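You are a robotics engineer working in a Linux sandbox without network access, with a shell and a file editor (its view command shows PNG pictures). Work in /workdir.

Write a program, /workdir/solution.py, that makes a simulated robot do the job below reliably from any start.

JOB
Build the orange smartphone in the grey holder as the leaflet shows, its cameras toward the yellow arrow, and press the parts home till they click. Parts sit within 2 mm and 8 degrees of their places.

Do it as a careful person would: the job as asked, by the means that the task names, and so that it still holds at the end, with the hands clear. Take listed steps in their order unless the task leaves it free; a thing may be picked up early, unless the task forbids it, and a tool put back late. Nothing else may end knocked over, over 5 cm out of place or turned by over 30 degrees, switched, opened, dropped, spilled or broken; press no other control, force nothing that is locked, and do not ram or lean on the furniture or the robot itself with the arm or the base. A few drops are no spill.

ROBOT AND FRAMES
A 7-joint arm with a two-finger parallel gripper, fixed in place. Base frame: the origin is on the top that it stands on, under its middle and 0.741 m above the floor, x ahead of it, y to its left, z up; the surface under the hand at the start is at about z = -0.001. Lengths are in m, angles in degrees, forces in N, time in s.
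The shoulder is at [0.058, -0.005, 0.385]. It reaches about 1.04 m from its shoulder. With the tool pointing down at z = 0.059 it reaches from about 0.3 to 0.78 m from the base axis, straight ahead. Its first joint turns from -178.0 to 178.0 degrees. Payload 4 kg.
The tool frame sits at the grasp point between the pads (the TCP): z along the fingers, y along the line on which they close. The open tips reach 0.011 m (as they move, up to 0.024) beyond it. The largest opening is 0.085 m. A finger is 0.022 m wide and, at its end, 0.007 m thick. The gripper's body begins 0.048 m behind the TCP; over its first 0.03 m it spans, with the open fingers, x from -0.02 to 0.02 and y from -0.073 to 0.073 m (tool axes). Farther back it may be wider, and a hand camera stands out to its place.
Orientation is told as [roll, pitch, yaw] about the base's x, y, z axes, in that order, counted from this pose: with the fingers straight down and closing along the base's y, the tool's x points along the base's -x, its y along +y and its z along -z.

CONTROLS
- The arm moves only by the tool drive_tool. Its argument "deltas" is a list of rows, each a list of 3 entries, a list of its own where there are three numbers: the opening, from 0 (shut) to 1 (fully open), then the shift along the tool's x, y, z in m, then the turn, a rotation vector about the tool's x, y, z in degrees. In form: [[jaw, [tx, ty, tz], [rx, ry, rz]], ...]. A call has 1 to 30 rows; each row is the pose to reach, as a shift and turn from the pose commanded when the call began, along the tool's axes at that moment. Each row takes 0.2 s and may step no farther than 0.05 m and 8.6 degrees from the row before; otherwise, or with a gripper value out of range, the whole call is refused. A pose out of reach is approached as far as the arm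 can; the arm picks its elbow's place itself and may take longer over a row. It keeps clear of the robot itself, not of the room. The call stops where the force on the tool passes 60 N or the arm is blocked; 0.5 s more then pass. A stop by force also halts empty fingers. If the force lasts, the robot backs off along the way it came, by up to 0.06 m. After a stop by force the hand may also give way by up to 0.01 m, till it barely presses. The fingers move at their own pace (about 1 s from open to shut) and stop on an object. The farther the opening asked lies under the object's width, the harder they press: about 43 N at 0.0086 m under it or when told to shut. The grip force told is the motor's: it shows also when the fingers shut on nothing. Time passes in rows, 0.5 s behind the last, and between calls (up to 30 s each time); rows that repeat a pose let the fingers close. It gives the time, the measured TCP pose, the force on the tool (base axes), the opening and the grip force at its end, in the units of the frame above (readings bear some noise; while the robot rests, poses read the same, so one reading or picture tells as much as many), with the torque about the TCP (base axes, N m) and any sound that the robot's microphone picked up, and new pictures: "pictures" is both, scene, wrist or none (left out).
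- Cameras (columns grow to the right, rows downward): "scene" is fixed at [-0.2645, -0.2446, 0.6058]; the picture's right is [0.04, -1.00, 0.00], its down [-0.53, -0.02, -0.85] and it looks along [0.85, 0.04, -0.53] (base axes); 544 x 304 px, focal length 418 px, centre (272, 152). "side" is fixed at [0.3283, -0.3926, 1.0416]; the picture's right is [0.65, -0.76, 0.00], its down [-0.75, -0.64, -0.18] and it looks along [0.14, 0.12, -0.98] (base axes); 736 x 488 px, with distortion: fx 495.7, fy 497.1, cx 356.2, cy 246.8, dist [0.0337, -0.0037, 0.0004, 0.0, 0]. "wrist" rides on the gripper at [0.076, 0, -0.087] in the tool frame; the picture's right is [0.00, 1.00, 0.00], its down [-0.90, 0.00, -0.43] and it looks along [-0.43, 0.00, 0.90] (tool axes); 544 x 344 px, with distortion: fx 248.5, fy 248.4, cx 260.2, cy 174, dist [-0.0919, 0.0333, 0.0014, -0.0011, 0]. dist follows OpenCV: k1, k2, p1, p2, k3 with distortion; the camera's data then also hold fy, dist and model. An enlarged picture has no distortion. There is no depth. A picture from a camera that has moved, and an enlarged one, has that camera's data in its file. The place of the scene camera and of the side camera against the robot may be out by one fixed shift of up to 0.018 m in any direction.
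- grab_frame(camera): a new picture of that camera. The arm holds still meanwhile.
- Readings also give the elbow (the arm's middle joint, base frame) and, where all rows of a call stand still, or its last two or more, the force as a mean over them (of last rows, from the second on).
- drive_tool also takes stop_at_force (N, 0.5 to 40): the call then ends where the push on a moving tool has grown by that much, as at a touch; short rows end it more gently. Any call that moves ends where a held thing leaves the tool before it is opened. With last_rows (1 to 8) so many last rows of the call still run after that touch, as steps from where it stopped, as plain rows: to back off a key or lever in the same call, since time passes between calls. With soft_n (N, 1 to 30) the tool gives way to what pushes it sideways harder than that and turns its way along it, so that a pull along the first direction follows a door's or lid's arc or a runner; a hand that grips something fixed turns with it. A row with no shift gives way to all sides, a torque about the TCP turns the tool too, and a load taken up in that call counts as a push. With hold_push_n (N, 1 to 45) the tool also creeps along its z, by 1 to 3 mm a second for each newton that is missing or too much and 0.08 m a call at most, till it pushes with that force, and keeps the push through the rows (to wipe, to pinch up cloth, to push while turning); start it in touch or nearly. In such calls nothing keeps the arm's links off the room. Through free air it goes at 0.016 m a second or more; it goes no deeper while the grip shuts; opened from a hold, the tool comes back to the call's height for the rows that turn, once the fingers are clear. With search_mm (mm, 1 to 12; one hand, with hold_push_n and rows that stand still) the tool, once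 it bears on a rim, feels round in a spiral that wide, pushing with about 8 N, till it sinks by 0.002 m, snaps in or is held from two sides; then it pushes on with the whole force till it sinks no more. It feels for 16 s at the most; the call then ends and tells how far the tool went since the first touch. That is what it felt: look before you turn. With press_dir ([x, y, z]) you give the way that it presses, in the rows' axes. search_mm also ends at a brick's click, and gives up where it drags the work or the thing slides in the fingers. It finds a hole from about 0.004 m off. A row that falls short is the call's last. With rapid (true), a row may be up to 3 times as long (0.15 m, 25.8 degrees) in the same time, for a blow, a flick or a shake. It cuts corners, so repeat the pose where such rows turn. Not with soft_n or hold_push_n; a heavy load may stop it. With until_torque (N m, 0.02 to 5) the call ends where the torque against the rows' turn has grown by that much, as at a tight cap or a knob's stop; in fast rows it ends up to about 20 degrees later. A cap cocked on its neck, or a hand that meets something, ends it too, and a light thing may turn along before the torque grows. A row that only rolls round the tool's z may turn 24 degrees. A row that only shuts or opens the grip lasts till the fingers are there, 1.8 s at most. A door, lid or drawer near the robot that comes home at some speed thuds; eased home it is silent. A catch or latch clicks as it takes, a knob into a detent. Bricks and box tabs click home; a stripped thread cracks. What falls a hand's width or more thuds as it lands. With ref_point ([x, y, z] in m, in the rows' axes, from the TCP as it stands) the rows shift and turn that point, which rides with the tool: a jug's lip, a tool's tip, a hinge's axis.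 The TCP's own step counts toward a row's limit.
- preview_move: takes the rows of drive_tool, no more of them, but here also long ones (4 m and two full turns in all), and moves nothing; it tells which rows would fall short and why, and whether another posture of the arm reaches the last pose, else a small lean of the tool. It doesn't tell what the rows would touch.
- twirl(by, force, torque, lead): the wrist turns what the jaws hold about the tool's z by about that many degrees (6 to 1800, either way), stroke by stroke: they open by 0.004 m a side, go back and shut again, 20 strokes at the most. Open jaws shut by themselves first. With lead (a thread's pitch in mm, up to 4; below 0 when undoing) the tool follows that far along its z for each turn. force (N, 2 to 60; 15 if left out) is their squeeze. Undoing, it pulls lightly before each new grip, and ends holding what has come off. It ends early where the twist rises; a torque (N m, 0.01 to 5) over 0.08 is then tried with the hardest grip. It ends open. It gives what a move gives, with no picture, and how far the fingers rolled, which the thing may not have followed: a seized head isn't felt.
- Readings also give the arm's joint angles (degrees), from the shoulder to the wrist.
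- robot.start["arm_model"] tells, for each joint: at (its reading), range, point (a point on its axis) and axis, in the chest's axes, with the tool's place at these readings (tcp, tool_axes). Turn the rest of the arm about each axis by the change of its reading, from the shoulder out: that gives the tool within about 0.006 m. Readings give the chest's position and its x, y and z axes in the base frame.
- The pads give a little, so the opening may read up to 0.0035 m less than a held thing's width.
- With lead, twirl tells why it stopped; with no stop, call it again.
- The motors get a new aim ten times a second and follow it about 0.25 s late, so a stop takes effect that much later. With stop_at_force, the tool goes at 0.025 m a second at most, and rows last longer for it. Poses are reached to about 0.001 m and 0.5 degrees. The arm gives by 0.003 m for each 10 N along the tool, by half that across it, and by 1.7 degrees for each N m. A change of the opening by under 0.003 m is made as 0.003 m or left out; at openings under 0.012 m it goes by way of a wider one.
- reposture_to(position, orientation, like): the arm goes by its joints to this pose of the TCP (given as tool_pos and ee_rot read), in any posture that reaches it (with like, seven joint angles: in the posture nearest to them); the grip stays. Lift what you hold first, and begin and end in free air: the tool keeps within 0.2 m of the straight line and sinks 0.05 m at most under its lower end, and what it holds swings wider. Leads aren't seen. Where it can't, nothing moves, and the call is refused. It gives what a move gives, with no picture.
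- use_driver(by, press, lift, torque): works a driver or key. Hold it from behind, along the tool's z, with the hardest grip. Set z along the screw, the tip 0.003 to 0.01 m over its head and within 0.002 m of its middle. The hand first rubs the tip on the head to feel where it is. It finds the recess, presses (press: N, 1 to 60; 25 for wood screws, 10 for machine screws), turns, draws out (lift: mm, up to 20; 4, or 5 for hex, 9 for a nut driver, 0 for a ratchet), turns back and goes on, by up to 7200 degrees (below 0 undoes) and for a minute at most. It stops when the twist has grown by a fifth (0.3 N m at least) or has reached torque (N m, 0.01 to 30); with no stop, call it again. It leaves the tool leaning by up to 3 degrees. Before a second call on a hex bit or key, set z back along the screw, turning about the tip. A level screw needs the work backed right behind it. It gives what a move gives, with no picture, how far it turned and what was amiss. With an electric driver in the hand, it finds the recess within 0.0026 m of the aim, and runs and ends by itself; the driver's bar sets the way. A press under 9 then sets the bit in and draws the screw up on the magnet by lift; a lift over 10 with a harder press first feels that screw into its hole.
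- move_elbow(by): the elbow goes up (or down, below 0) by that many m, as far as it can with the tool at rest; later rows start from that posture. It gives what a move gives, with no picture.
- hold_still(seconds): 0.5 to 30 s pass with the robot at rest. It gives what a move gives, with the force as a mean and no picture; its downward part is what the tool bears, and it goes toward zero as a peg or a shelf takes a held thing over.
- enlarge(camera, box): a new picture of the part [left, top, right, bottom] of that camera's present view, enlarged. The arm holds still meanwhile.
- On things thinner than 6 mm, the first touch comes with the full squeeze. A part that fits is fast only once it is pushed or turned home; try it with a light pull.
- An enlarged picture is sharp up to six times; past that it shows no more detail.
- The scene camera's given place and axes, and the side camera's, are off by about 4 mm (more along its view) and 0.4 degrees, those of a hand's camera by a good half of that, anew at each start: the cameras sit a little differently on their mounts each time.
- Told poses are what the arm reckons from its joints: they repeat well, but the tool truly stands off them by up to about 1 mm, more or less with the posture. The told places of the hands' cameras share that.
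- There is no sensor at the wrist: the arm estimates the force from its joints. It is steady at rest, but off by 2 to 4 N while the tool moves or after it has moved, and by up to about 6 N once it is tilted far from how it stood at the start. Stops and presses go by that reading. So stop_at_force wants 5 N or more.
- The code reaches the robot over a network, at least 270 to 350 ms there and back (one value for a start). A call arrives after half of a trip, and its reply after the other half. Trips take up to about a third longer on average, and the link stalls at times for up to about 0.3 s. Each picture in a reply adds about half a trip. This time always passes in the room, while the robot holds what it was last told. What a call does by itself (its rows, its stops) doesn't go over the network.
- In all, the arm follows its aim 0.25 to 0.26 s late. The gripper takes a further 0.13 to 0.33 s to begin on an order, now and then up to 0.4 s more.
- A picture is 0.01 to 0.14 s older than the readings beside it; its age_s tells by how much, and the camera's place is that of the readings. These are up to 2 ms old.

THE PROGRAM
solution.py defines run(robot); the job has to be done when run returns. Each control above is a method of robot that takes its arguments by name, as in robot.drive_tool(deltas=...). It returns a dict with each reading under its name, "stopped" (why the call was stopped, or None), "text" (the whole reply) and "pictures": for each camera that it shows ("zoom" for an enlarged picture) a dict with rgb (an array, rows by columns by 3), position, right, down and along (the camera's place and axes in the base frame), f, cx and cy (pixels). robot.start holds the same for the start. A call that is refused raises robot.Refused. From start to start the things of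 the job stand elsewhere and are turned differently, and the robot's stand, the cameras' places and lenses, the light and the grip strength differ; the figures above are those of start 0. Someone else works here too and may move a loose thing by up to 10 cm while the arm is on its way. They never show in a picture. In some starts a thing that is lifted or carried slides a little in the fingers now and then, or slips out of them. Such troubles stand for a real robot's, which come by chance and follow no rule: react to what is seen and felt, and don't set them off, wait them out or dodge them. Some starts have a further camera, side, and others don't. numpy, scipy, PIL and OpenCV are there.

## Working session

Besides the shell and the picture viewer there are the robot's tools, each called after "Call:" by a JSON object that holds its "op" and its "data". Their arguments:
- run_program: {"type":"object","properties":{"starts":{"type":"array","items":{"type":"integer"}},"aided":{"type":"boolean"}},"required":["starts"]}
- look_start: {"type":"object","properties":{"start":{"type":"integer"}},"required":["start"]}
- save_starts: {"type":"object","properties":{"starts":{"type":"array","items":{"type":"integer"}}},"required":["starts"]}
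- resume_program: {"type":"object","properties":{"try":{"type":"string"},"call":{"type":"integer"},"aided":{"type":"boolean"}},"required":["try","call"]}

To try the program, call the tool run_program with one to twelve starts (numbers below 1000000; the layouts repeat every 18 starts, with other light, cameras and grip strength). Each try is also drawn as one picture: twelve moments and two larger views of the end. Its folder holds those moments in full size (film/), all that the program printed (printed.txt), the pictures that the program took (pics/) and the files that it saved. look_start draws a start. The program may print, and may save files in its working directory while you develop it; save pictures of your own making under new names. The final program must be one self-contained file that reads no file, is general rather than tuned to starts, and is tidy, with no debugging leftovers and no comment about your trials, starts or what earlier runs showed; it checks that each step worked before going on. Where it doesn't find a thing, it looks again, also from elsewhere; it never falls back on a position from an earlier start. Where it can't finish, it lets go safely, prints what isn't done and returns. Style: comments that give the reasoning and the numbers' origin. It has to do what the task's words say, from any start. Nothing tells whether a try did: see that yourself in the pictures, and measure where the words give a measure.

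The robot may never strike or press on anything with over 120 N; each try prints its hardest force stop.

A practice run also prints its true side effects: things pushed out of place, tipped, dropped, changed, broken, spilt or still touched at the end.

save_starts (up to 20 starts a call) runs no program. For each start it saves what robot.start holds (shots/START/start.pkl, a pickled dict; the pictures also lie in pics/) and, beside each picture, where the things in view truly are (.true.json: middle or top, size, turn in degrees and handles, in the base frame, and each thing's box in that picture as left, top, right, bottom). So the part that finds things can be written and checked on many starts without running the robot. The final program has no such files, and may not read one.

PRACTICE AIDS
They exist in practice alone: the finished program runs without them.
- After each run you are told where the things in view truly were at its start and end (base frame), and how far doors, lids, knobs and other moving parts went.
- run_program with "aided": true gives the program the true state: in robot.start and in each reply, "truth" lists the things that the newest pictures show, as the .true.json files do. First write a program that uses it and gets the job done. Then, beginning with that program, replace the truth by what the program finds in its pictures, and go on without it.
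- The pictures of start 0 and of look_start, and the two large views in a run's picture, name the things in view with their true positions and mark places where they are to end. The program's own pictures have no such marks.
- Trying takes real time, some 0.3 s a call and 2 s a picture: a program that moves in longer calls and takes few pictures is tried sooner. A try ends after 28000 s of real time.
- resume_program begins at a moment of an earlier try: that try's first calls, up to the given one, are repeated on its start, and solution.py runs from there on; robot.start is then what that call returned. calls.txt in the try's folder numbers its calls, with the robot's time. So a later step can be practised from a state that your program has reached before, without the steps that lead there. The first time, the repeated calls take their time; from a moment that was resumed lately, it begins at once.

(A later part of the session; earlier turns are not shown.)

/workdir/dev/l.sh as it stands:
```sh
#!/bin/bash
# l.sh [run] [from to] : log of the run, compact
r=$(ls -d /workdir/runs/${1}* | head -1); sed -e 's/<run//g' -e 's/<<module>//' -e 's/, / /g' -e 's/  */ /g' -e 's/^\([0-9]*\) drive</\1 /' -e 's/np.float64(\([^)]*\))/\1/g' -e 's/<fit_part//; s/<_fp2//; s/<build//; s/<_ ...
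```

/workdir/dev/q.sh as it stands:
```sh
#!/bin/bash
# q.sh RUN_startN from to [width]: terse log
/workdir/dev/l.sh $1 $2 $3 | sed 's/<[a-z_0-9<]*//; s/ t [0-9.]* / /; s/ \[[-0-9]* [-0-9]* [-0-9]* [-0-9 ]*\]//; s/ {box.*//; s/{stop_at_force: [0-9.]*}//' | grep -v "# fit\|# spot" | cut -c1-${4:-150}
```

```bash
cd /workdir && cat src/5_bench.py
```

```text
# ----------------------------------------------------------------- the bench

MAT, STAND = 3.8, 7.0  # a mat's thickness, and the height of the stands that carry the parts on it
SURVEY = 310.0  # the TCP's height for looking round, above the leaflets
CARRY = 72.0  # the TCP's height above the table on the way, clear of the finished phone
LIKELY, SURE = 0.45, 0.7  # the least score of a thing that is partly hidden, and the most that another thing gets
CERTAIN = 0.85  # a score that leaves no doubt
TILE = 130.0  # so much of the table shows the smallest part well enough in one picture
CELL, REACH = 1.5, 800  # the size of a cell in the map of the table, and how many there are to each side
FLAT = (2, 2, 0.01, 0.1, 0.1, 5)  # how far off the pose of a level thing at a known height may be
HELD = (2, 2, 0.01, 0.5, 0.5, 2)  # the same for a part between the pads
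AFAR = (4, 4, 1.5, 0.1, 0.1, 5)  # the same for a level thing seen from high up, whose size tells little of its height
LEVEL = (4, 4, 4, 0.1, 0.1, 5)  # the same for a level thing seen from close by
FREE = (6, 6, 6, 8, 8, 5)  # the same for a thing that lies anyhow
# Points on the outside of the hand and its camera, and of the wrist behind them, in the tool's axes.
HULL = np.array([(93, 0, -93), (80, 25, -85), (80, -25, -85), (-51, 0, -78), (45, 0, -150), (-45, 0, -150)]
                + [(0, side * y, z) for side in (1, -1) for y, z in ((45, -20), (70, -55), (45, -150))])
WRIST = np.array([(0, y, z) for y in (-55, 55) for z in (-230, -310, -390)])
# What a wide view shows at a pixel: bare table; one of the kit's mats; either; either, or anything that they surround.
BARE, MATS, FLOORING, LOW = range(4)


def floor_masks(view):
    """The table has little red in its colour, and the mats have still less."""
    tint, table = hue(cv2.blur(view.rgb, (3, 3)))[0], hue(TABLE)[0]
    table = np.median(np.vstack([tint[norm(tint - table, axis=2) < 0.11], table]), axis=0)
    bare = (norm(tint - table, axis=2) < 0.11).astype(np.uint8)
    plain = cv2.morphologyEx(bare | (tint[..., 0] < table[0]), cv2.MORPH_OPEN, np.ones((5, 5)))
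    # A loose part may have a mat's colour, but it covers less than 900 pixels.
    _, patches, stats, _ = cv2.connectedComponentsWithStats(cv2.morphologyEx(plain & ~bare, cv2.MORPH_OPEN, np.ones((5, 5))))
    mats = ((patches > 0) & (stats[patches, cv2.CC_STAT_AREA] > 900)).astype(np.uint8)
    mats, flooring = (cv2.morphologyEx(mask, cv2.MORPH_CLOSE, np.ones((19, 19))) for mask in (mats, plain))
    return cv2.medianBlur(bare, 3), binary_fill_holes(mats & ~bare), flooring, binary_fill_holes(plain)


class Bench:
    """Finds things, and keeps track of where they are and where there is room."""

    def __init__(self, robot, arm):
        self.robot, self.arm = robot, arm
        self.at = {}  # the latest pose of each thing whose place is known
        self.last = {}  # where each lost part was last
        self.fallen = set()  # the parts that may not be face up
        self.shapes = {}  # the shape that each part shows
        self.stands = {}  # boxes round the stands that parts were taken from
        self.mirages = []  # (part, pose) where a closer look did not find it
        self.overviews = []  # (wide view, its masks)
        self.table = 0.0
        self.mats = np.zeros((2 * REACH + 1,) * 2)  # a map of the table; positive where the latest views show a mat

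    def shape(self, part):
        return self.shapes.get(part, part)

    def note(self, part, shape, T):
        """The kit is laid out the way round that it goes in, so of like turns the one nearest to the holder's is taken."""
        if shape.folds:
            askew = yaw_of(T) - yaw_of(self.at[HOLDER])
            turn = wrap(askew, 360 / shape.folds) - askew
        elif tilt_of(T) > 10:  # a round part that leans is to be taken across its level diameter
            turn = np.degrees(np.arctan2(T[2, 1], T[2, 0]))
        else:  # and a level one square to the stands near it, or the fingers might take its own stand along
            nearest = min((box[0] for box in self.fixtures()), key=lambda P: apart(P, T))
            turn = (yaw_of(nearest) - yaw_of(T)) * (shape is part)
        self.at[part], self.shapes[part] = T @ level(yaw=turn), shape

    def note_stand(self, part, T, top):
        half = np.append(part.size * (0.3, 0.4) + 0.4, 0)  # a stand is 0.6 by 0.8 of its part
        self.stands.setdefault(part, (raised(T, top - T[2, 3]), -half, half))

    def lose(self, part, T):
        self.at.pop(part, None)
        self.last[part] = T

    def find_holder(self):
        """The fixed cameras suggest where the holder is and the hand's camera confirms it."""
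        def suggestions():
            for camera in sorted(set(self.robot.start["pictures"]) - {"wrist"}):
                view = View(self.robot.grab_frame(camera=camera)["pictures"][camera])
                yield from (s.T for s in spot(view, HOLDER, level(450, 0, self.table), 850)[:2] if s.score > 0.3)
            for bearing, distance in itertools.product((0, -40, 40, -80, 80), (400, 650)):
                yield level(yaw=bearing) @ level(distance, 0, self.table)

        for guess in suggestions():
            view = self.oversee(guess[:3, 3])
            for sighting in spot(view, HOLDER, guess, 250, spread=(5, 5, 10, 0.1, 0.1, 5)):
                # Nothing but the arrow tells its two ends apart.
                ways = [flattened(sighting.T) @ level(yaw=yaw) for yaw in (0, 180)]
                arrows = [likeness(view, ARROW, T @ level(y=HOLDER.faces[-1].y)) for T in ways]
                if sighting.score > 0.5 and max(arrows) > min(arrows) + 0.15:
                    self.at[HOLDER], self.table = ways[np.argmax(arrows)], sighting.T[2, 3]
                    return
        raise Trouble("the holder is not in sight")

    def oversee(self, point):
        """Takes a wide view from high above a point, or from as near to that as the arm gets."""
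        arm = self.arm
        out = np.maximum(point[:2] - arm.shoulder[:2], (1, -np.inf))  # the hand does not go behind the shoulder
        place = arm.shoulder[:2] + out * np.clip(norm(out), 300, 670) / norm(out)
        arm.jaw = 0
        arm.travel(arm.upright(*place, SURVEY, np.copysign(90, arm.joints[6])), SURVEY)
        view = arm.look()
        self.chart(view)
        return view

    def chart(self, view):
        masks = floor_masks(view)
        self.overviews.append((view, masks))
        (column, row), n = (view.T[:2, 3] / CELL).astype(int), 220
        points = lattice(level(column * CELL, row * CELL), n, CELL, self.table + MAT / 2)
        votes = cv2.remap(2.0 * masks[MATS] - 1, view.pixels(points).astype(np.float32), None, cv2.INTER_LINEAR)
        window = self.mats[REACH + row - n:REACH + row + n + 1, REACH + column - n:REACH + column + n + 1]
        window += 0.6 * view.shows(points) * (votes - window)

    def tiles(self, near, half):
        """Enlarged pictures of the table round the holder, outward from `near`, each with the pose of its middle."""
        tiles = carry(self.at[HOLDER], [(x * TILE, y * TILE, 0) for x in range(-3, 4) for y in (-2, -1, 0, 1)])
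        tiles = [near] + [t for t in tiles if norm(t[:2] - near[:2]) > 30 and norm(t[:2]) > TILE and t[0] > -TILE / 2]
        while tiles:
            # The hand stays where it is for as long as that gives a good view of some tile.
            offsets = abs(carry(inv(self.arm.T), tiles))
            handy = (offsets[:, 0] < 55) & (offsets[:, 1] < 210) & (self.arm.T[2, 3] > SURVEY - 10)
            k = np.argmin(norm(tiles - near, axis=1) - 1000 * handy)
            tile = tiles.pop(k)
            if not handy[k]:
                try:
                    self.oversee(tile)
                except Trouble as trouble:
                    print(f"{trouble}; looking elsewhere")
                    continue
            middle = level(*tile[:2], self.table + 6, yaw_of(self.arm.T))
            yield self.arm.look(carry(middle, [(x, y, 0) for x in (-half, half) for y in (-half, half)])), middle

    def survey(self, parts):
        """Looks over the table until each of the parts has been seen clearly."""
        best = dict.fromkeys(sorted(parts, key=lambda part: -part.size.prod()), LIKELY)
        half = TILE / 2 + 20 + 0.7 * min(part.size.max() for part in parts)
        for view, middle in self.tiles(self.at[HOLDER][:3, 3], half):
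            for sighting in (s for part in best if best[part] < SURE for s in spot(view, part, middle, half + 15, spread=AFAR)):
                part, z = sighting.shape, np.clip(sighting.T[2, 3], self.table, self.table + MAT + STAND)
                T = view.slide(flattened(sighting.T), z)
                # Screws, pockets and chips look like small parts, and these like each other.
                unsure = [p for p in parts if best[p] < SURE or p.size.max() < 30]
                if not self.may_lie_at(T, LOW) or part.size.max() < 30 and not self.vacant(T[:3, 3], 0, *unsure):
                    continue
                rivals = [p for p in parts if p is part or p in self.at and apart(self.at[p], T) < 6]
                score, bar = sighting.seen_in(view), max(best[p] for p in rivals)
                if score < max(bar - 0.1, 0.3) or bar > CERTAIN:
                    continue
                close = self.arm.look(carry(T, part.corners(16)))
                score = max([s.seen_in(close) for s in spot(close, part, T, 5, 8, AFAR)], default=0)
                if score > bar:
                    for rival in rivals:
                        best[rival] = LIKELY
                        self.at.pop(rival, None)
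                    best[part] = score
                    self.note(part, part, T)
            if min(best.values()) >= SURE:
                return

    def may_lie_at(self, T, layer):
        """Rules out the robot's bolts, the pictures on the leaflets, and with FLOORING other people's things."""
        return norm(T[:2, 3]) > 150 and self.seen_against(T[None, :3, 3], layer).max() > 0 or apart(T, self.at[HOLDER]) < 100

    def credit(self, part, shape, T):
        """How far a sighting is to be believed, going by where it is."""
        def alike(face):
            return norm(hue(face.colour)[0] - hue(shape.faces[0].colour)[0]) < 0.4

        # The top of another thing may look like the part; any patch of like colour may look like its plain back.
        patches = [(P @ level(face.x, face.y), face.w * face.h) for thing, P in self.at.items()
                   if thing is not part and apart(T, P) < 100 and T[2, 3] < P[2, 3] + thing.height + 3
                   for face in (thing.faces[:1] if shape is part and thing is not HOLDER else thing.faces) if alike(face)]
        if shape is not part:
            patches += [(P @ level(*np.add(low, high) / 2), np.subtract(high, low)[:2].prod()) for P, low, high in self.fixtures()]
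        twin = any(apart(T, P) < 5 and 0.35 < area / shape.size.prod() < 2 for P, area in patches)
        twin |= shape is not part and not self.vacant(T[:3, 3], 0, part, FRAME, *(
            thing for thing in self.at if thing.faces[0].colour != shape.faces[0].colour))
        misled = sum(p is part and apart(T, P) < 5 for p, P in self.mirages)
        return self.may_lie_at(T, LOW if shape is part else FLOORING) * 0.55 ** twin * 0.85 ** misled

    def search(self, part):
        """Finds a lost part, however it lies. What might be it is enlarged and read, outward from where it was."""
        near, half = self.last.get(part, self.at[HOLDER]), TILE / 2 + 12 + 0.7 * part.size.max()
        best, read = Sighting(0.3, None, None), []
        self.fallen.add(part)
        for k, (view, middle) in enumerate(self.tiles(near[:3, 3], half)):
            on_holder = apart(middle, self.at[HOLDER]) < half + 60
            hints = [s.T for z in (0, BED)[:1 + on_holder] for shape in [part] + part.overturned
                     for s in spot(view, shape, raised(middle, z), half + 15, spread=AFAR)
                     if s.score > (0.25 if shape is part else 0.45) and self.credit(part, shape, self.land(view, s.T)) > 0.6]
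            hints += [T for T in blobs(view, part, middle, half) if apart(T, self.at[HOLDER]) > 30
                      and self.credit(part, part.overturned[0], self.land(view, T)) > 0.6 and self.vacant(T[:3, 3], 2, HOLDER)]
            for T in [flattened(near)] * (k == 0) + [self.land(view, T) for T in hints]:
                if best.score < 0.65 and not any(apart(T, P) < 6 for P in read):
                    read.append(T)
                    close = self.arm.look(carry(T, part.corners(16)))
                    for sighting in self.readings(part, close, T, 6 + part.size.max() / 8):
                        P = self.land(close, flattened(sighting.T))
                        score = sighting.score * self.credit(part, sighting.shape, P) * (1 - apart(P, near) / 2000)
                        if score > best.score:
                            best = Sighting(score, P, sighting.shape)
            if best.score > (0.65 if k < 4 else 0.55):
                break
        if best.T is None:
            raise Trouble(f"the {part.name} is not in sight")
        self.note(part, part, best.T)  # how it lies is left to a closer look
        if best.shape is part and best.score > SURE:
            self.fallen.discard(part)

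    def land(self, view, T):
        """Moves a pose along the line of sight onto whatever is known to be there. Low edges are known to about 1 mm."""
        heights = np.arange(36.5, -1, -1)
        ray = np.array([view.slide(T, self.table + z) for z in heights])
        around = (heights < PLATE + 1)[:, None, None] * [(x, y, 0) for x in (-0.8, 0.8) for y in (-0.8, 0.8)]
        return ray[np.argmax(self.depths((ray[:, None, :3, 3] + around).reshape(-1, 3), None) > 0) // 4]

    def readings(self, part, view, T, radius):
        """How a part may lie within `radius` of T, going by one picture; the likeliest way comes first."""
        low = flattened(self.land(view, T))
        heights = {3 * round(z / 3) for z in (T[2, 3], low[2, 3], self.table + MAT + STAND)}
        flat = [view.slide(flattened(T), z) for z in heights]
        leaning = [raised(low, 4) @ level(yaw=yaw) @ pose(turn=(0, tilt, 0)) for yaw in range(0, 360, 45)
                   for tilt in (20, 40, 58) if np.sin(np.radians(tilt)) * part.size.min() < BED]
        found = []
        # The frame overhangs the holder's bed, and may hide some of a part that lies below it.
        below = view.behind([FRAME.box(self.at[FRAME])] if FRAME in self.at else [])
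        # A plain shape also fits the outline of the part face up, so it has to fit much better.
        ways = [([part], flat + [T] * int(tilt_of(T) > 3), FREE, 1), ([part], leaning, FREE, 0.9),
                (part.overturned[:1], flat, FREE, 0.8), (part.overturned[1:], flat, LEVEL, 0.78)]
        for shapes, guesses, spread, weight in ways if part in self.fallen else ways[:2]:
            if not any(s.score > SURE and s.shape is part for s in found):
                found += [Sighting(s.score * weight, s.T, shape) for shape in shapes for guess in guesses
                          for s in spot(view if guess[2, 3] > self.table + BED - 9 else below,
                                        shape, guess, radius, spread=spread)[:1]
                          if shape is not part or part not in self.fallen or shows_face(view, part, s.T)]
        return sorted((s for s in found if s.score > LIKELY), key=lambda s: -s.score)

    def examine(self, part):
        """Measures a loose part from close by, however it lies and whatever it lies on; returns the view."""
        arm, T = self.arm, self.at[part]

        def look_from_above(aside):
            here = arm.T
            ahead = 45 - np.clip(carry(inv(here), T[:3, 3])[0], 0, 45)
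            arm.move(arm.within_reach(pose(flattened(here)[:3, :2] @ (ahead, aside)) @ here))
            second = arm.look(carry(T, part.corners(16)))
            arm.move(here)
            return second

        self.lose(part, T)
        view = arm.look(carry(T, part.corners(16)))
        found = self.readings(part, view, T, 16)
        if not found:  # a lamp may be mirrored in it
            view = look_from_above(50)
            found = self.readings(part, view, T, 16)
        if not found:
            self.mirages.append((part, T))
            raise Trouble(f"the {part.name} is not where it was")
        # A screw's head or an empty pocket beside it may look more like it than it does itself.
        places = [self.land(view, flattened(s.T)) for s in found]
        place = places[np.argmax([s.score * (0.01 + self.credit(part, s.shape, P)) for s, P in zip(found, places)])]
        found = [s for s, P in zip(found, places) if apart(P, place) < 3 + part.size.max() / 3]
        T, shape = found[0].T, found[0].shape
        if found[0].score > CERTAIN:
            self.mirages = [(p, P) for p, P in self.mirages if p is not part]
        if shape is part and tilt_of(T) > 10 and part.size.max() < 30:
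            # In one picture a small thing's tilt looks like its mirror image; a second picture tells them apart.
            views = [view, look_from_above(-35)]
            T = max((fit(part, views, s.T, FREE, 2) for s in found[:8] if s.shape is part), key=lambda f: f[1])[0]
        if shape is not part:  # a bare outline tells little of the distance
            T = flattened(fit(shape, [view], self.land(view, flattened(T)), FLAT, 2)[0])
        # The tilt of a small thing is uncertain: it counts only if it lifts a corner noticeably.
        elif np.ptp(carry(T, shape.corners())[::2, 2]) < 1.5 or tilt_of(T) < 1.5:
            T = flattened(fit(shape, [view], flattened(T), LEVEL)[0])
            T = view.slide(T, max(T[2, 3], self.table))
            self.fallen.discard(part)
        if shape in part.overturned[1:]:
            T, shape = on_side(view, part, shape, T), part
        self.note(part, shape, T)
        return view

    def fixtures(self):
        return [(self.at[HOLDER], low, high) for low, high in HOLDER_BOXES] + list(self.stands.values())

    def covered(self, part):
        return self.overlap(carry(self.at[part], [(0, 0, part.height)]), part) > 0

    def hidden(self, part, T):
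        """The share of a part's corners that other things hide from the camera of a hand at T."""
        top = carry(self.at[part], self.shape(part).corners(-1)[1::2])
        rays = top + np.linspace(0.02, 0.16, 8)[:, None, None] * ((T @ self.arm.mount)[:3, 3] - top)
        return (self.depths(rays.reshape(-1, 3), part).reshape(-1, 4).max(0) > 0).mean()

    def on_mat(self, points):
        column, row = np.clip(points[:, :2] / CELL + REACH + 0.5, 0, 2 * REACH).astype(int).T
        return self.mats[row, column] > 0

    def depths(self, points, but):
        """How far each point would have to rise to be clear of the table, the mats and all things but one."""
        depths = self.table + MAT * self.on_mat(points) - points[:, 2]
        boxes = self.fixtures() + [self.shape(thing).box(T, 0.3) for thing, T in self.at.items() if thing not in (HOLDER, but)]
        span = norm(np.ptp(points, axis=0)) + 110
        for T, low, high in boxes:
            if norm(T[:2, 3] - points[0, :2]) < span:
                q = carry(inv(T), points)
                over = ((q[:, :2] > low[:2]) & (q[:, :2] < high[:2])).all(1) & (tilt_of(T) < 50 or q[:, 2] > low[2])
                sunk = T is self.at.get(FRAME) and np.max([face.depth(q[over]) for face in FRAME.faces[2:]], 0) > 1
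                depths[over] = np.maximum(depths[over], high[2] - (RIM - FLOOR) * sunk - q[over, 2])
        return depths

    def overlap(self, points, but):
        return self.depths(points, but).max()

    def vacant(self, points, margin, *but):
        """Whether points, seen from above, are `margin` clear of all known things but some."""
        return np.all([(abs(carry(inv(flattened(T)), points)[..., :2]) > self.shape(thing).size / 2 + margin).any(-1)
                       for thing, T in self.at.items() if thing not in but], 0)

    def seen_against(self, points, layer):
        """For each wide view, 1 where it shows a point against that layer, -1 against anything else, 0 if not at all."""
        votes = []
        for view, masks in self.overviews:
            column, row = np.moveaxis(np.clip(view.pixels(points), 0, view.shape - 1).round().astype(int), -1, 0)
            votes.append(view.shows(points) * (2 * masks[layer][row, column].astype(int) - 1))
        return np.array(votes)

    def bare(self, points, but=None):
        return (self.seen_against(points, BARE).sum(0) > 0) & ~self.on_mat(points) & self.vacant(points, 3, but)

    def doubts(self, T):
        """How many points of the hand would be where the camera has not seen through to the table."""
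        return (self.seen_against(carry(T, HULL), LOW).max(0) < 1).sum()

    def roomy(self, T, but):
        """Whether a hand that leans far has only low things under it, and only flooring where it comes close."""
        points = carry(T, np.vstack([HULL, WRIST]))
        below, heights = points * (1, 1, 0) + (0, 0, self.table), points[:, 2] - self.table
        return (((self.seen_against(below, LOW).max(0) > 0) | (heights > 280))
                & ((self.seen_against(below, FLOORING).max(0) > 0) | (heights > 50))
                & (self.bare(below, but) | (heights > MAT + STAND + 10))).all()
```

```bash
cd /workdir && cat src/4_arm.py; dev/q.sh 088_start76 928 1000 200 | cut -c1-200 | grep -v 'jog\|RES true' | head -90
```

```text
# ------------------------------------------------------------------- the arm

OPEN, PAD = 85.0, 11.0  # the widest opening, and half a finger's width
SWEEP = 360.0  # the TCP's height for a change of posture, in which the hand may swing 200 mm wide and 50 mm down


def fingertip(opening):
    """How far the tips reach beyond the TCP; they swing on links 57.5 mm long, and give when pressed together."""
    return np.sqrt(57.5 ** 2 - (opening / 2 - 5.5) ** 2) - 33.4 - 0.3 * (opening < 1)


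def line(A, B, step=40.0, turn=8.0):
    """Poses from A (left out) to B, one for each row."""
    shift, turning = B[:3, 3] - A[:3, 3], turn_of(inv(A) @ B)
    n = int(max(norm(shift) / step, norm(turning) / turn)) + 1
    return [pose(shift * k / n) @ A @ pose(turn=turning * k / n) for k in range(1, n + 1)]


def raised(T, by):
    return level(z=by) @ T


def swung(T, pivot, turn):
    return pose(pivot, turn) @ pose(-pivot) @ T


class Arm:
    """Moves the tool and takes pictures with the wrist camera."""

    def __init__(self, robot):
        self.robot, self.jaw, self.clicks = robot, OPEN, 0
        start = robot.start
        self.read(start)
        self.lens = start["pictures"]["wrist"]
        self.mount, self.gains = inv(self.T) @ told_pose(self.lens), white_balance(self.lens["rgb"])
        joints = (np.array(start["arm_model"]["point"]) @ start["chest axes"] + start["chest position"]) * 1000
        self.shoulder = np.append(joints[0, :2], joints[1, 2])
        self.links = norm(np.diff([joints[1], joints[3], joints[5], self.T[:3, 3]], axis=0), axis=1)
        upper, fore, _ = self.links
        # The wrist's distance from the shoulder with the elbow almost folded, and almost straight.
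        bends = np.radians([start["arm_model"]["range"][3][1] - 1, 16])
        self.spans = np.sqrt(upper ** 2 + fore ** 2 + 2 * upper * fore * np.cos(bends))

    def read(self, reply):
        self.T = pose(np.array(reply["tool_pos"]) * 1000)
        self.T[:3, :3] = Rotation.from_euler("xyz", reply["ee_rot"], degrees=True).as_matrix() @ DOWN[:3, :3]
        self.opening, self.squeeze, self.stopped = reply["opening"] * 1000, reply["gripper_force"], reply["stopped"]
        self.joints, self.force = np.array(reply["joint angles"]), np.array(reply["contact_force"])
        heard = str(reply.get("heard"))
        self.clicks += heard.count("snap") + heard.count("click") - heard.count("pop")  # a catch pops as it lets go

    def command(self, control, may_stop=False, **arguments):
        try:
            self.read(getattr(self.robot, control)(**arguments))
        except self.robot.Refused as refusal:
            raise Trouble(f"the robot refused: {refusal}") from refusal
        if self.stopped and not may_stop:
            raise Trouble(f"the arm {self.stopped}")

    def holds(self):
        return self.opening > 0.6 and self.squeeze > 8

    def bears(self):
        return self.force[2] > 9  # the estimate may be off by 6 N

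    def wrist(self, T):
        return carry(T, (0, 0, -self.links[2])) - self.shoulder

    def heading(self, T):
        """The yaw at which the last joint is in the middle of its range (the camera faces outward)."""
        x, y, _ = self.wrist(T)
        return np.degrees(np.arctan2(y, x)) + 180

    def twist(self, T):
        return wrap(yaw_of(T) - self.heading(T))

    def leeway(self, T):
        """How far a pose is within reach. At any height, the wrist also has to stay clear of the arm's column."""
        wrist = self.wrist(T)
        return min(norm(wrist[:2]) - self.spans[0], self.spans[1] - norm(wrist))

    def bend(self, T):
        """How far the wrist is bent in a pose, with the elbow up."""
        (upper, fore, _), wrist = self.links, self.wrist(T)
        span = norm(wrist)
        slope = np.arcsin(wrist[2] / span) - np.arccos(min((span ** 2 + fore ** 2 - upper ** 2) / (2 * span * fore), 1))
        return np.degrees(np.arccos(np.append(wrist[:2] / norm(wrist[:2]) * np.cos(slope), np.sin(slope)) @ T[:3, 2]))

    def within_reach(self, T):
        wrist = self.wrist(T)
        radius = np.clip(norm(wrist[:2]), self.spans[0], np.sqrt(self.spans[1] ** 2 - wrist[2] ** 2))
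        return level(*wrist[:2] * (radius / norm(wrist[:2]) - 1)) @ T

    def upright(self, x, y, z, twist=0.0):
        return level(x, y, z, self.heading(level(x, y) @ DOWN) + twist) @ DOWN

    def drive(self, poses, rest=3, **options):
        """Rows count from the measured pose, so that a call that fell short does not mislead the next.

        The arm lags behind its aim, so the last pose is held for `rest` more rows before it is read.
        """
        steps = [inv(self.T) @ T for T in poses + poses[-1:] * rest]
        rows = [[self.jaw / OPEN, (S[:3, 3] / 1000).tolist(), turn_of(S).tolist()] for S in steps]
        self.command("drive_tool", bool(options), deltas=rows, **options)

    def is_at(self, T, slack):
        miss = inv(self.T) @ T
        return norm(miss[:3, 3]) < slack and norm(turn_of(miss)) < slack / 2

    def follow(self, poses):
        """Drives along a path through free air; returns whether the arm kept to it."""
        for k in range(0, len(poses), 25):
            path = [self.T] + line(self.T, poses[k], 48, 8.5) + poses[k + 1:k + 25]
            self.drive(path[1:])
            if norm(self.force) > 13:  # twice what the estimate may be off by
                back = path[np.argmin([norm((T - self.T)[:3, 3]) for T in path[1:]])::-1][:4]
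                self.drive(line(self.T, back[0]) + back[1:])
                raise Trouble("the hand met something")
            if not self.is_at(path[-1], 12):
                return False
        return True

    def move(self, T, step=40.0):
        for _ in range(3):
            self.follow(line(self.T, T, step))
            if self.is_at(T, 2.5):
                return
        raise Trouble("the arm does not get to its aim")

    def rise(self, by):
        self.drive(line(self.T, raised(self.T, by), 10))

    def grip(self, opening):
        self.jaw = float(np.clip(opening, 0, OPEN))
        self.drive([self.T], rest=0)

    def travel(self, goal, height):
        """Goes up, across at `height` and down to the goal, turning the way that the last joint allows."""
        A, B = (self.within_reach(raised(T, max(height - T[2, 3], 0))) for T in (self.T, goal))
        wound = self.joints[4] + self.joints[6]
        twist = wound + wrap(self.twist(A) - wound)
        swing = self.heading(B) - self.heading(A)
        turning = swing + self.twist(B) - twist
        arc = swing * (abs(swing) > 70)  # so long a straight way would lead too close to the arm's column
        shift = (swung(B, self.shoulder, (0, 0, -arc)) - A)[:3, 3]
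        leans = [turn_of(level(yaw=-yaw_of(T)) @ T @ DOWN) for T in (A, B)]
        change = leans[1] - leans[0]
        way = np.linspace(0, 1, int(max(apart(A, B) / 30, (abs(turning) + min(norm(change), 15)) / 8)) + 2)
        shares = [(t, t) for t in way]
        if norm(change) > 15:  # a leaning hand sweeps wide, so the way is made at the least lean
            least = np.clip(-leans[0] @ change / (change @ change), 0, 1)
            lean = np.linspace(0, 1, int(norm(change) / 6) + 2)
            shares = [(0, s) for s in lean[lean < least]] + [(t, least) for t in way] + [(1, s) for s in lean[lean > least]]
        across = [self.within_reach(swung(level(*A[:3, 3] + shift * t, yaw_of(A) + (turning - arc) * t), self.shoulder,
                                          (0, 0, arc * t)) @ pose(turn=leans[0] + change * s) @ DOWN) for t, s in shares]
        path = [T for ends in zip([self.T, A] + across, [A] + across) for T in line(*ends, turn=8.4)]
        # The elbow and the wrist drift round over many moves; they are put back while the hand is empty.
        if not self.follow(path) or not self.holds() and (abs(self.joints[2]) > 40 or abs(self.joints[4]) > 100):
            self.reposture(self.within_reach(raised(B, SWEEP - B[2, 3])))
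        if not self.is_at(goal, 2.5):
            self.move(goal)

    def reposture(self, T):
        """Takes up the usual posture at T. A wrist that has turned over is put back by way of a nearly straight one."""
        if self.T[2, 3] < T[2, 3] - 5:
            self.follow(line(self.T, self.within_reach(raised(self.T, T[2, 3] - self.T[2, 3]))))
        pivot, axis = self.shoulder + self.wrist(T), level(yaw=self.heading(T))[:3, 1]
        for way in [T], [swung(T, pivot, axis * lean) for lean in np.linspace(self.bend(T) - 8, 0, 14)]:
            angles = Rotation.from_matrix((way[0] @ DOWN)[:3, :3]).as_euler("xyz", degrees=True)
            with contextlib.suppress(self.robot.Refused):  # the posture that the arm has may still do
                self.read(self.robot.reposture_to(position=(way[0][:3, 3] / 1000).tolist(), orientation=angles.tolist(),
                                                  like=[self.heading(T) - 180, 45, 0, 95, 0, 40, self.twist(T)]))
                self.follow(way[1:])
                return

    def jog(self, goal, points, slack, lift=0.0):
        """One try at bringing points that ride with the tool within `slack` (x, y, z) of their goal.

        The arm ignores steps under a millimetre, and after a larger one it lands some 0.25 mm long
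        or short. So it rises by `lift`, steps to and fro along each axis that is still off,
        and comes back. Returns whether it had to.
        """
        here = carry(self.T, points)
        misses = carry(goal, points) - here
        move, middle = misses.mean(0), here.mean(0)
        off = abs(move) > slack
        askew = (abs(misses - move) > np.maximum(slack, 0.2)).any()
        if not (askew or off.any()):
            return False
        move *= off * np.where(abs(move) > 0.9, 1, 0.7)  # small misses are partly chance
        there = pose(middle + move, askew * 0.8 * turn_of(goal @ inv(self.T))) @ pose(-middle) @ self.T
        if askew or off[:2].any():
            over = raised(there, lift)
            aside = pose(1.6 * off) @ over @ level(yaw=1.2 * askew)
            path = [over] * bool(lift) + line(raised(self.T, lift), aside) + [aside, over, over]
        else:
            path = [raised(there, 1.6)] * 2
        self.drive(path + [there])
        return True

    def settle(self, goal, points, slack, lift=0.0):
        """Jogs until the goal is met, the hand bears on something, or what it holds gives way."""
        opening = self.opening
        for k in range(12):
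            if self.bears() or self.opening < opening - 2 or not self.jog(goal, points, np.multiply(slack, 1 + k / 10), lift):
                return

    def touch(self, depth, force=6.0):
        """Sinks slowly until something bears; returns whether it did."""
        self.drive(line(self.T, raised(self.T, -depth), max(1.0, depth / 29)), rest=0, stop_at_force=force)
        return bool(self.stopped)

    def fingers(self):
        """Boxes round the pads, their backs and their links."""
        half, tip, boxes = self.opening / 2, fingertip(self.opening), []
        for T in (self.T, self.T @ level(yaw=180)):
            boxes += [(T, np.array([-12, half - 0.2, tip - 40]), np.array([12, half + 8, tip + 0.5])),
                      (T, np.array([-9, half + 6, tip - 40]), np.array([9, half + 17, tip - 4])),
                      (T, np.array([-20, max(half - 6, min(half, 9)), -80]), np.array([20, half + 50, tip - 38]))]
        return boxes

    def look(self, points=None):
        """A picture of the given points, as large as it gets, or of the whole view."""
        camera, size = self.T @ self.mount, np.array(self.lens["rgb"].shape[1::-1])
        low, high = np.zeros(2), size
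        if points is not None:
            q = carry(inv(camera), points)
            pixels = (self.lens["cx"], self.lens["cy"]) + self.lens["f"] * q[:, :2] / np.maximum(q[:, 2:], 1)
            low, high = np.clip([pixels.min(0), pixels.max(0)], 0, size)
        extent = size * max(((high - low) / size).max(), 1 / 6)
        corner = np.clip((low + high - extent) / 2, 0, size - extent)
        reply = self.robot.enlarge(camera="wrist", box=[int(v) for v in (*corner, *(corner + extent))])
        return View(reply["pictures"]["zoom"], camera, self.fingers(), self.gains)

928 press 2 [340.8 -428.8 53.0] [-0.9 -1.0 7.4] F [-4.7 5.4 46.5] o 0.0 32.4 
929 press 2 [340.8 -428.8 52.9] [-1.1 -1.1 7.3] F [-4.8 4.8 49.5] o 0.0 31.9 
930 press 2 [340.8 -428.8 52.9] [-1.2 -1.2 7.4] F [-4.5 5.3 52.8] o 0.0 31.5 
931 press 8 [341.8 -428.2 61.1] [0.0 0.1 7.3] F [0.6 -0.1 1.7] o 0.0 31.8 
>>> the orange cover does not go home as it lies
932 follow 4 [341.6 -428.4 73.5] [0.0 0.0 7.3] F [0.6 0.4 0.6] o 0.0 31.6 
 # RES ====== orange cover call 932 real 1597
 # RES plan orange cover 0 [341.24 -428.28 21.56 -82.9 0.0] (w 59 yaw 90 shift 0.0 lean 0 foot 0 turn 0 doubts 0)
933 follow 6 [341.2 -428.0 65.6] [0.0 0.0 7.3] F [0.2 0.1 1.4] o 85.3 0.1 
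934 look
 # readings 934 [(0.87 0 [341.31 -427.76 21.89 -82.84 2.33]) (0.87 0 [341.32 -427.76 21.9 -82.84 2.32])]
 # RES examine 934 0 [341.31 -427.76 21.89 -82.84 2.33]
935 follow 15 [340.9 -429.0 310.1] [0.1 0.0 33.1] F [1.0 -0.4 1.1] o 0.0 33.8 
936 look
 # RES plan orange cover 0 [341.31 -427.76 21.89 -82.84 2.33] (w 59 yaw 90 shift 0.0 lean 0 foot 0 turn tip2 doubts 0)
937 follow 13 [341.2 -428.2 65.9] [0.1 -0.3 7.1] F [0.9 0.0 0.8] o 84.7 0.0 
938 look
 # readings 938 [(0.87 0 [341.15 -427.9 21.71 -82.86 2.24]) (0.87 0 [341.14 -427.9 21.71 -82.86 2.24])]
 # RES examine 938 0 [341.15 -427.9 21.71 -82.86 2.24]
 # RES plan orange cover 0 [341.15 -427.9 21.71 -82.86 2.24] (w 59 yaw 90 shift 0.0 lean 0 foot 0 turn tip2 doubts 0)
939 follow 7 [341.5 -427.1 41.8] [0.0 0.4 7.1] F [0.2 -0.3 0.7] o 64.1 0.0 
940 touch 22  [341.3 -427.6 21.4] [0.0 0.4 7.2] F [1.1 0.4 1.9] o 64.1 0.2 
945 grip 1 [341.3 -427.7 37.4] [-0.4 0.0 7.6] F [0.8 0.6 1.7] o 60.9 0.0 
946 grip 1 [341.3 -427.7 37.5] [-0.4 0.0 7.5] F [0.8 0.3 1.9] o 59.2 33.5 
947 pick 8 [341.2 -427.5 65.8] [-0.4 0.0 7.6] F [0.3 0.1 1.2] o 59.2 33.6 
948 follow 12 [150.3 -466.2 65.9] [0.2 2.3 0.6] F [1.6 0.6 0.7] o 59.2 33.8 
949 follow 4 [150.6 -467.6 27.3] [0.2 2.2 0.6] F [1.8 0.7 0.2] o 59.2 33.7 
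950 touch 25  [150.6 -468.4 13.9] [0.1 1.6 0.6] F [0.7 0.5 1.8] o 58.9 33.7 row 19 
951 grip 1 [150.6 -466.6 13.8] [-0.1 2.3 0.6] F [0.9 0.2 0.9] o 62.9 0.0 
952 let_go 6 [150.3 -467.4 35.2] [-0.1 2.3 0.6] F [0.3 0.3 -0.2] o 62.9 0.1 
 # RES ====== orange cover call 952 real 1659
 # RES plan orange cover 0 [149.97 -468.54 -1.78 -89.38 0.82] (w 59 yaw 90 shift 0.0 lean 0 foot 0 turn tip1 doubts 0)
953 follow 6 [150.8 -468.8 66.1] [0.5 0.0 0.7] F [0.0 -0.2 0.9] o 84.7 0.0 
954 look
 # readings 954 [(0.9 0 [150.75 -467.01 -1.85 -89.44 1.89]) (0.9 0 [150.75 -467.01 -1.84 -89.44 1.89])]
 # RES examine 954 0 [150.75 -467.01 -1.85 -89.44 1.89]
955 follow 13 [149.6 -470.0 309.8] [0.3 0.1 11.1] F [0.1 -0.3 1.7] o 0.0 33.8 
956 follow 5 [149.2 -469.6 360.1] [0.3 0.1 11.1] F [0.5 -0.5 0.0] o 0.0 33.8 
957 reposture 0 [149.8 -468.8 359.8] [0.0 -0.1 10.7] F [0.0 -0.3 0.2] o 0.0 33.8 
958 follow 5 [150.0 -468.1 310.3] [-0.1 0.2 11.2] F [1.1 0.5 0.6] o 0.0 33.6 
959 look
 # RES plan orange cover 0 [150.75 -467.01 -1.85 -89.44 1.89] (w 59 yaw 90 shift 0.0 lean 0 foot 0 turn tip2 doubts 0)
960 follow 13 [151.3 -466.7 65.2] [0.3 0.1 0.6] F [-0.2 -0.7 1.3] o 84.7 0.0 
961 look
 # readings 961 [(0.9 0 [150.47 -467.05 -2.16 -89.42 2.04]) (0.9 0 [150.47 -467.05 -2.16 -89.42 2.04])]
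 # RES examine 961 0 [150.47 -467.05 -2.16 -89.42 2.04]
 # RES plan orange cover 0 [150.47 -467.05 -2.16 -89.42 2.04] (w 59 yaw 90 shift 0.0 lean 0 foot 0 turn tip2 doubts 0)
962 follow 7 [150.2 -466.7 19.0] [-0.5 -0.2 0.6] F [0.7 -0.6 0.3] o 64.1 0.1 
963 touch 22  [149.9 -467.0 11.3] [-0.3 -0.1 0.6] F [0.0 -0.6 2.5] o 64.1 0.3 row 13 
966 grip 1 [150.2 -466.7 14.0] [0.0 -0.1 0.2] F [-0.3 -0.1 1.2] o 60.9 0.1 
967 grip 1 [150.2 -466.8 14.2] [0.0 0.0 0.2] F [-0.4 0.0 1.3] o 58.9 41.1 
968 pick 10 [150.3 -466.8 65.3] [0.0 0.0 0.2] F [-0.2 0.5 0.5] o 58.9 41.0 
969 follow 6 [150.2 -467.0 66.2] [0.1 2.0 1.1] F [0.7 -0.5 0.9] o 58.9 41.4 
970 follow 4 [149.7 -467.3 26.7] [0.1 2.0 1.1] F [-0.2 0.2 1.1] o 58.9 41.8 
971 touch 25  [150.5 -467.3 15.3] [0.1 1.5 1.1] F [0.3 -0.7 1.3] o 58.9 41.1 row 16 
972 grip 1 [150.0 -466.7 15.4] [-0.1 2.2 0.6] F [-0.3 -1.0 1.4] o 62.9 0.2 
973 let_go 6 [149.8 -467.1 36.8] [-0.1 2.2 0.6] F [0.1 -0.1 1.5] o 62.9 0.1 
 # RES ====== orange cover call 973 real 1691
 # RES plan orange cover 0 [150.32 -467.63 -0.86 -88.52 0.44] (w 59 yaw 90 shift 0.0 lean 0 foot 0 turn 0 doubts 0)
974 follow 6 [151.1 -467.9 66.2] [0.3 -0.1 1.5] F [0.3 0.5 0.5] o 84.7 0.2 
975 look
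 # readings 975 [(0.9 0 [149.66 -467.54 -2.93 -89.22 0.16]) (0.9 0 [149.66 -467.54 -2.93 -89.22 0.16])]
 # RES examine 975 0 [149.66 -467.54 -2.98 -89.22 0.0]
 # RES plan orange cover 0 [149.66 -467.54 -2.98 -89.22 0.0] (w 59 yaw 90 shift 0.0 lean 0 foot 0 turn 0 doubts 0)
976 follow 7 [148.8 -467.7 19.7] [-0.1 0.2 1.0] F [0.4 -0.2 1.2] o 64.1 0.0 
977 touch 22  [149.1 -467.7 11.3] [-0.1 0.2 1.1] F [0.3 -0.6 1.9] o 64.1 0.2 row 13 
981 grip 1 [149.8 -467.2 15.1] [-0.1 0.2 0.7] F [-0.1 -0.9 1.0] o 60.9 0.1 
982 grip 1 [149.8 -467.2 15.3] [-0.1 0.2 0.7] F [0.0 -0.7 1.4] o 58.9 34.7 
983 pick 10 [149.2 -467.6 65.4] [-0.1 0.2 0.7] F [0.7 0.0 0.1] o 58.9 34.9 
984 follow 6 [150.7 -467.0 66.3] [-0.1 0.2 0.7] F [1.1 -0.2 -0.3] o 58.9 33.6 
985 follow 4 [149.3 -467.1 26.2] [0.1 -0.5 1.2] F [1.1 0.7 0.9] o 58.9 34.4 
986 touch 25  [149.6 -467.6 15.6] [0.1 -0.5 1.2] F [1.1 1.2 2.5] o 58.9 34.5 row 16 
987 grip 1 [149.3 -467.3 15.6] [0.1 -0.5 1.2] F [0.7 0.6 1.6] o 63.2 0.1 
988 let_go 5 [149.5 -466.9 31.8] [0.1 -0.5 1.2] F [0.0 -0.6 1.5] o 63.2 0.0 
 # RES ====== orange cover call 988 real 1713
 # RES plan orange cover 0 [149.68 -467.87 -2.58 -88.82 0.73] (w 59 yaw 90 shift 0.0 lean 0 foot 0 turn tip1 doubts 0)
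989 follow 6 [149.8 -467.9 66.2] [0.2 0.2 1.1] F [1.0 0.4 1.5] o 85.3 0.1 
990 look
 # readings 990 [(0.9 0 [149.39 -467.33 -2.99 -88.67 0.15]) (0.9 0 [149.39 -467.33 -2.99 -88.67 0.15])]
 # RES examine 990 0 [149.39 -467.33 -3.03 -88.67 0.0]
 # RES plan orange cover 0 [149.39 -467.33 -3.03 -88.67 0.0] (w 59 yaw 90 shift 0.0 lean 0 foot 0 turn 0 doubts 0)
991 follow 7 [148.8 -467.3 19.9] [-0.2 0.1 1.6] F [1.1 0.2 1.8] o 64.1 0.1 
992 touch 22  [148.9 -467.3 11.2] [-0.1 0.1 1.6] F [1.4 -0.4 2.9] o 64.1 0.0 row 13 
995 grip 1 [149.2 -467.3 15.6] [-0.2 0.1 1.6] F [0.8 0.2 1.2] o 61.2 0.0 
996 grip 1 [149.2 -467.3 15.7] [-0.2 0.1 1.6] F [0.9 0.2 1.7] o 59.2 33.7 
997 pick 10 [149.7 -467.8 65.2] [-0.2 0.1 1.6] F [0.7 -0.4 1.2] o 59.2 34.0 
998 follow 6 [149.1 -467.4 66.4] [0.2 -0.1 0.6] F [1.1 -0.3 1.1] o 59.2 33.1 
999 follow 4 [149.4 -467.1 26.0] [0.0 -0.1 1.1] F [0.9 -0.3 0.7] o 59.2 34.3 
1000 touch 25  [149.3 -467.4 15.7] [0.0 -0.1 1.1] F [0.7 -0.6 1.1] o 59.2 34.0 row 16 
```

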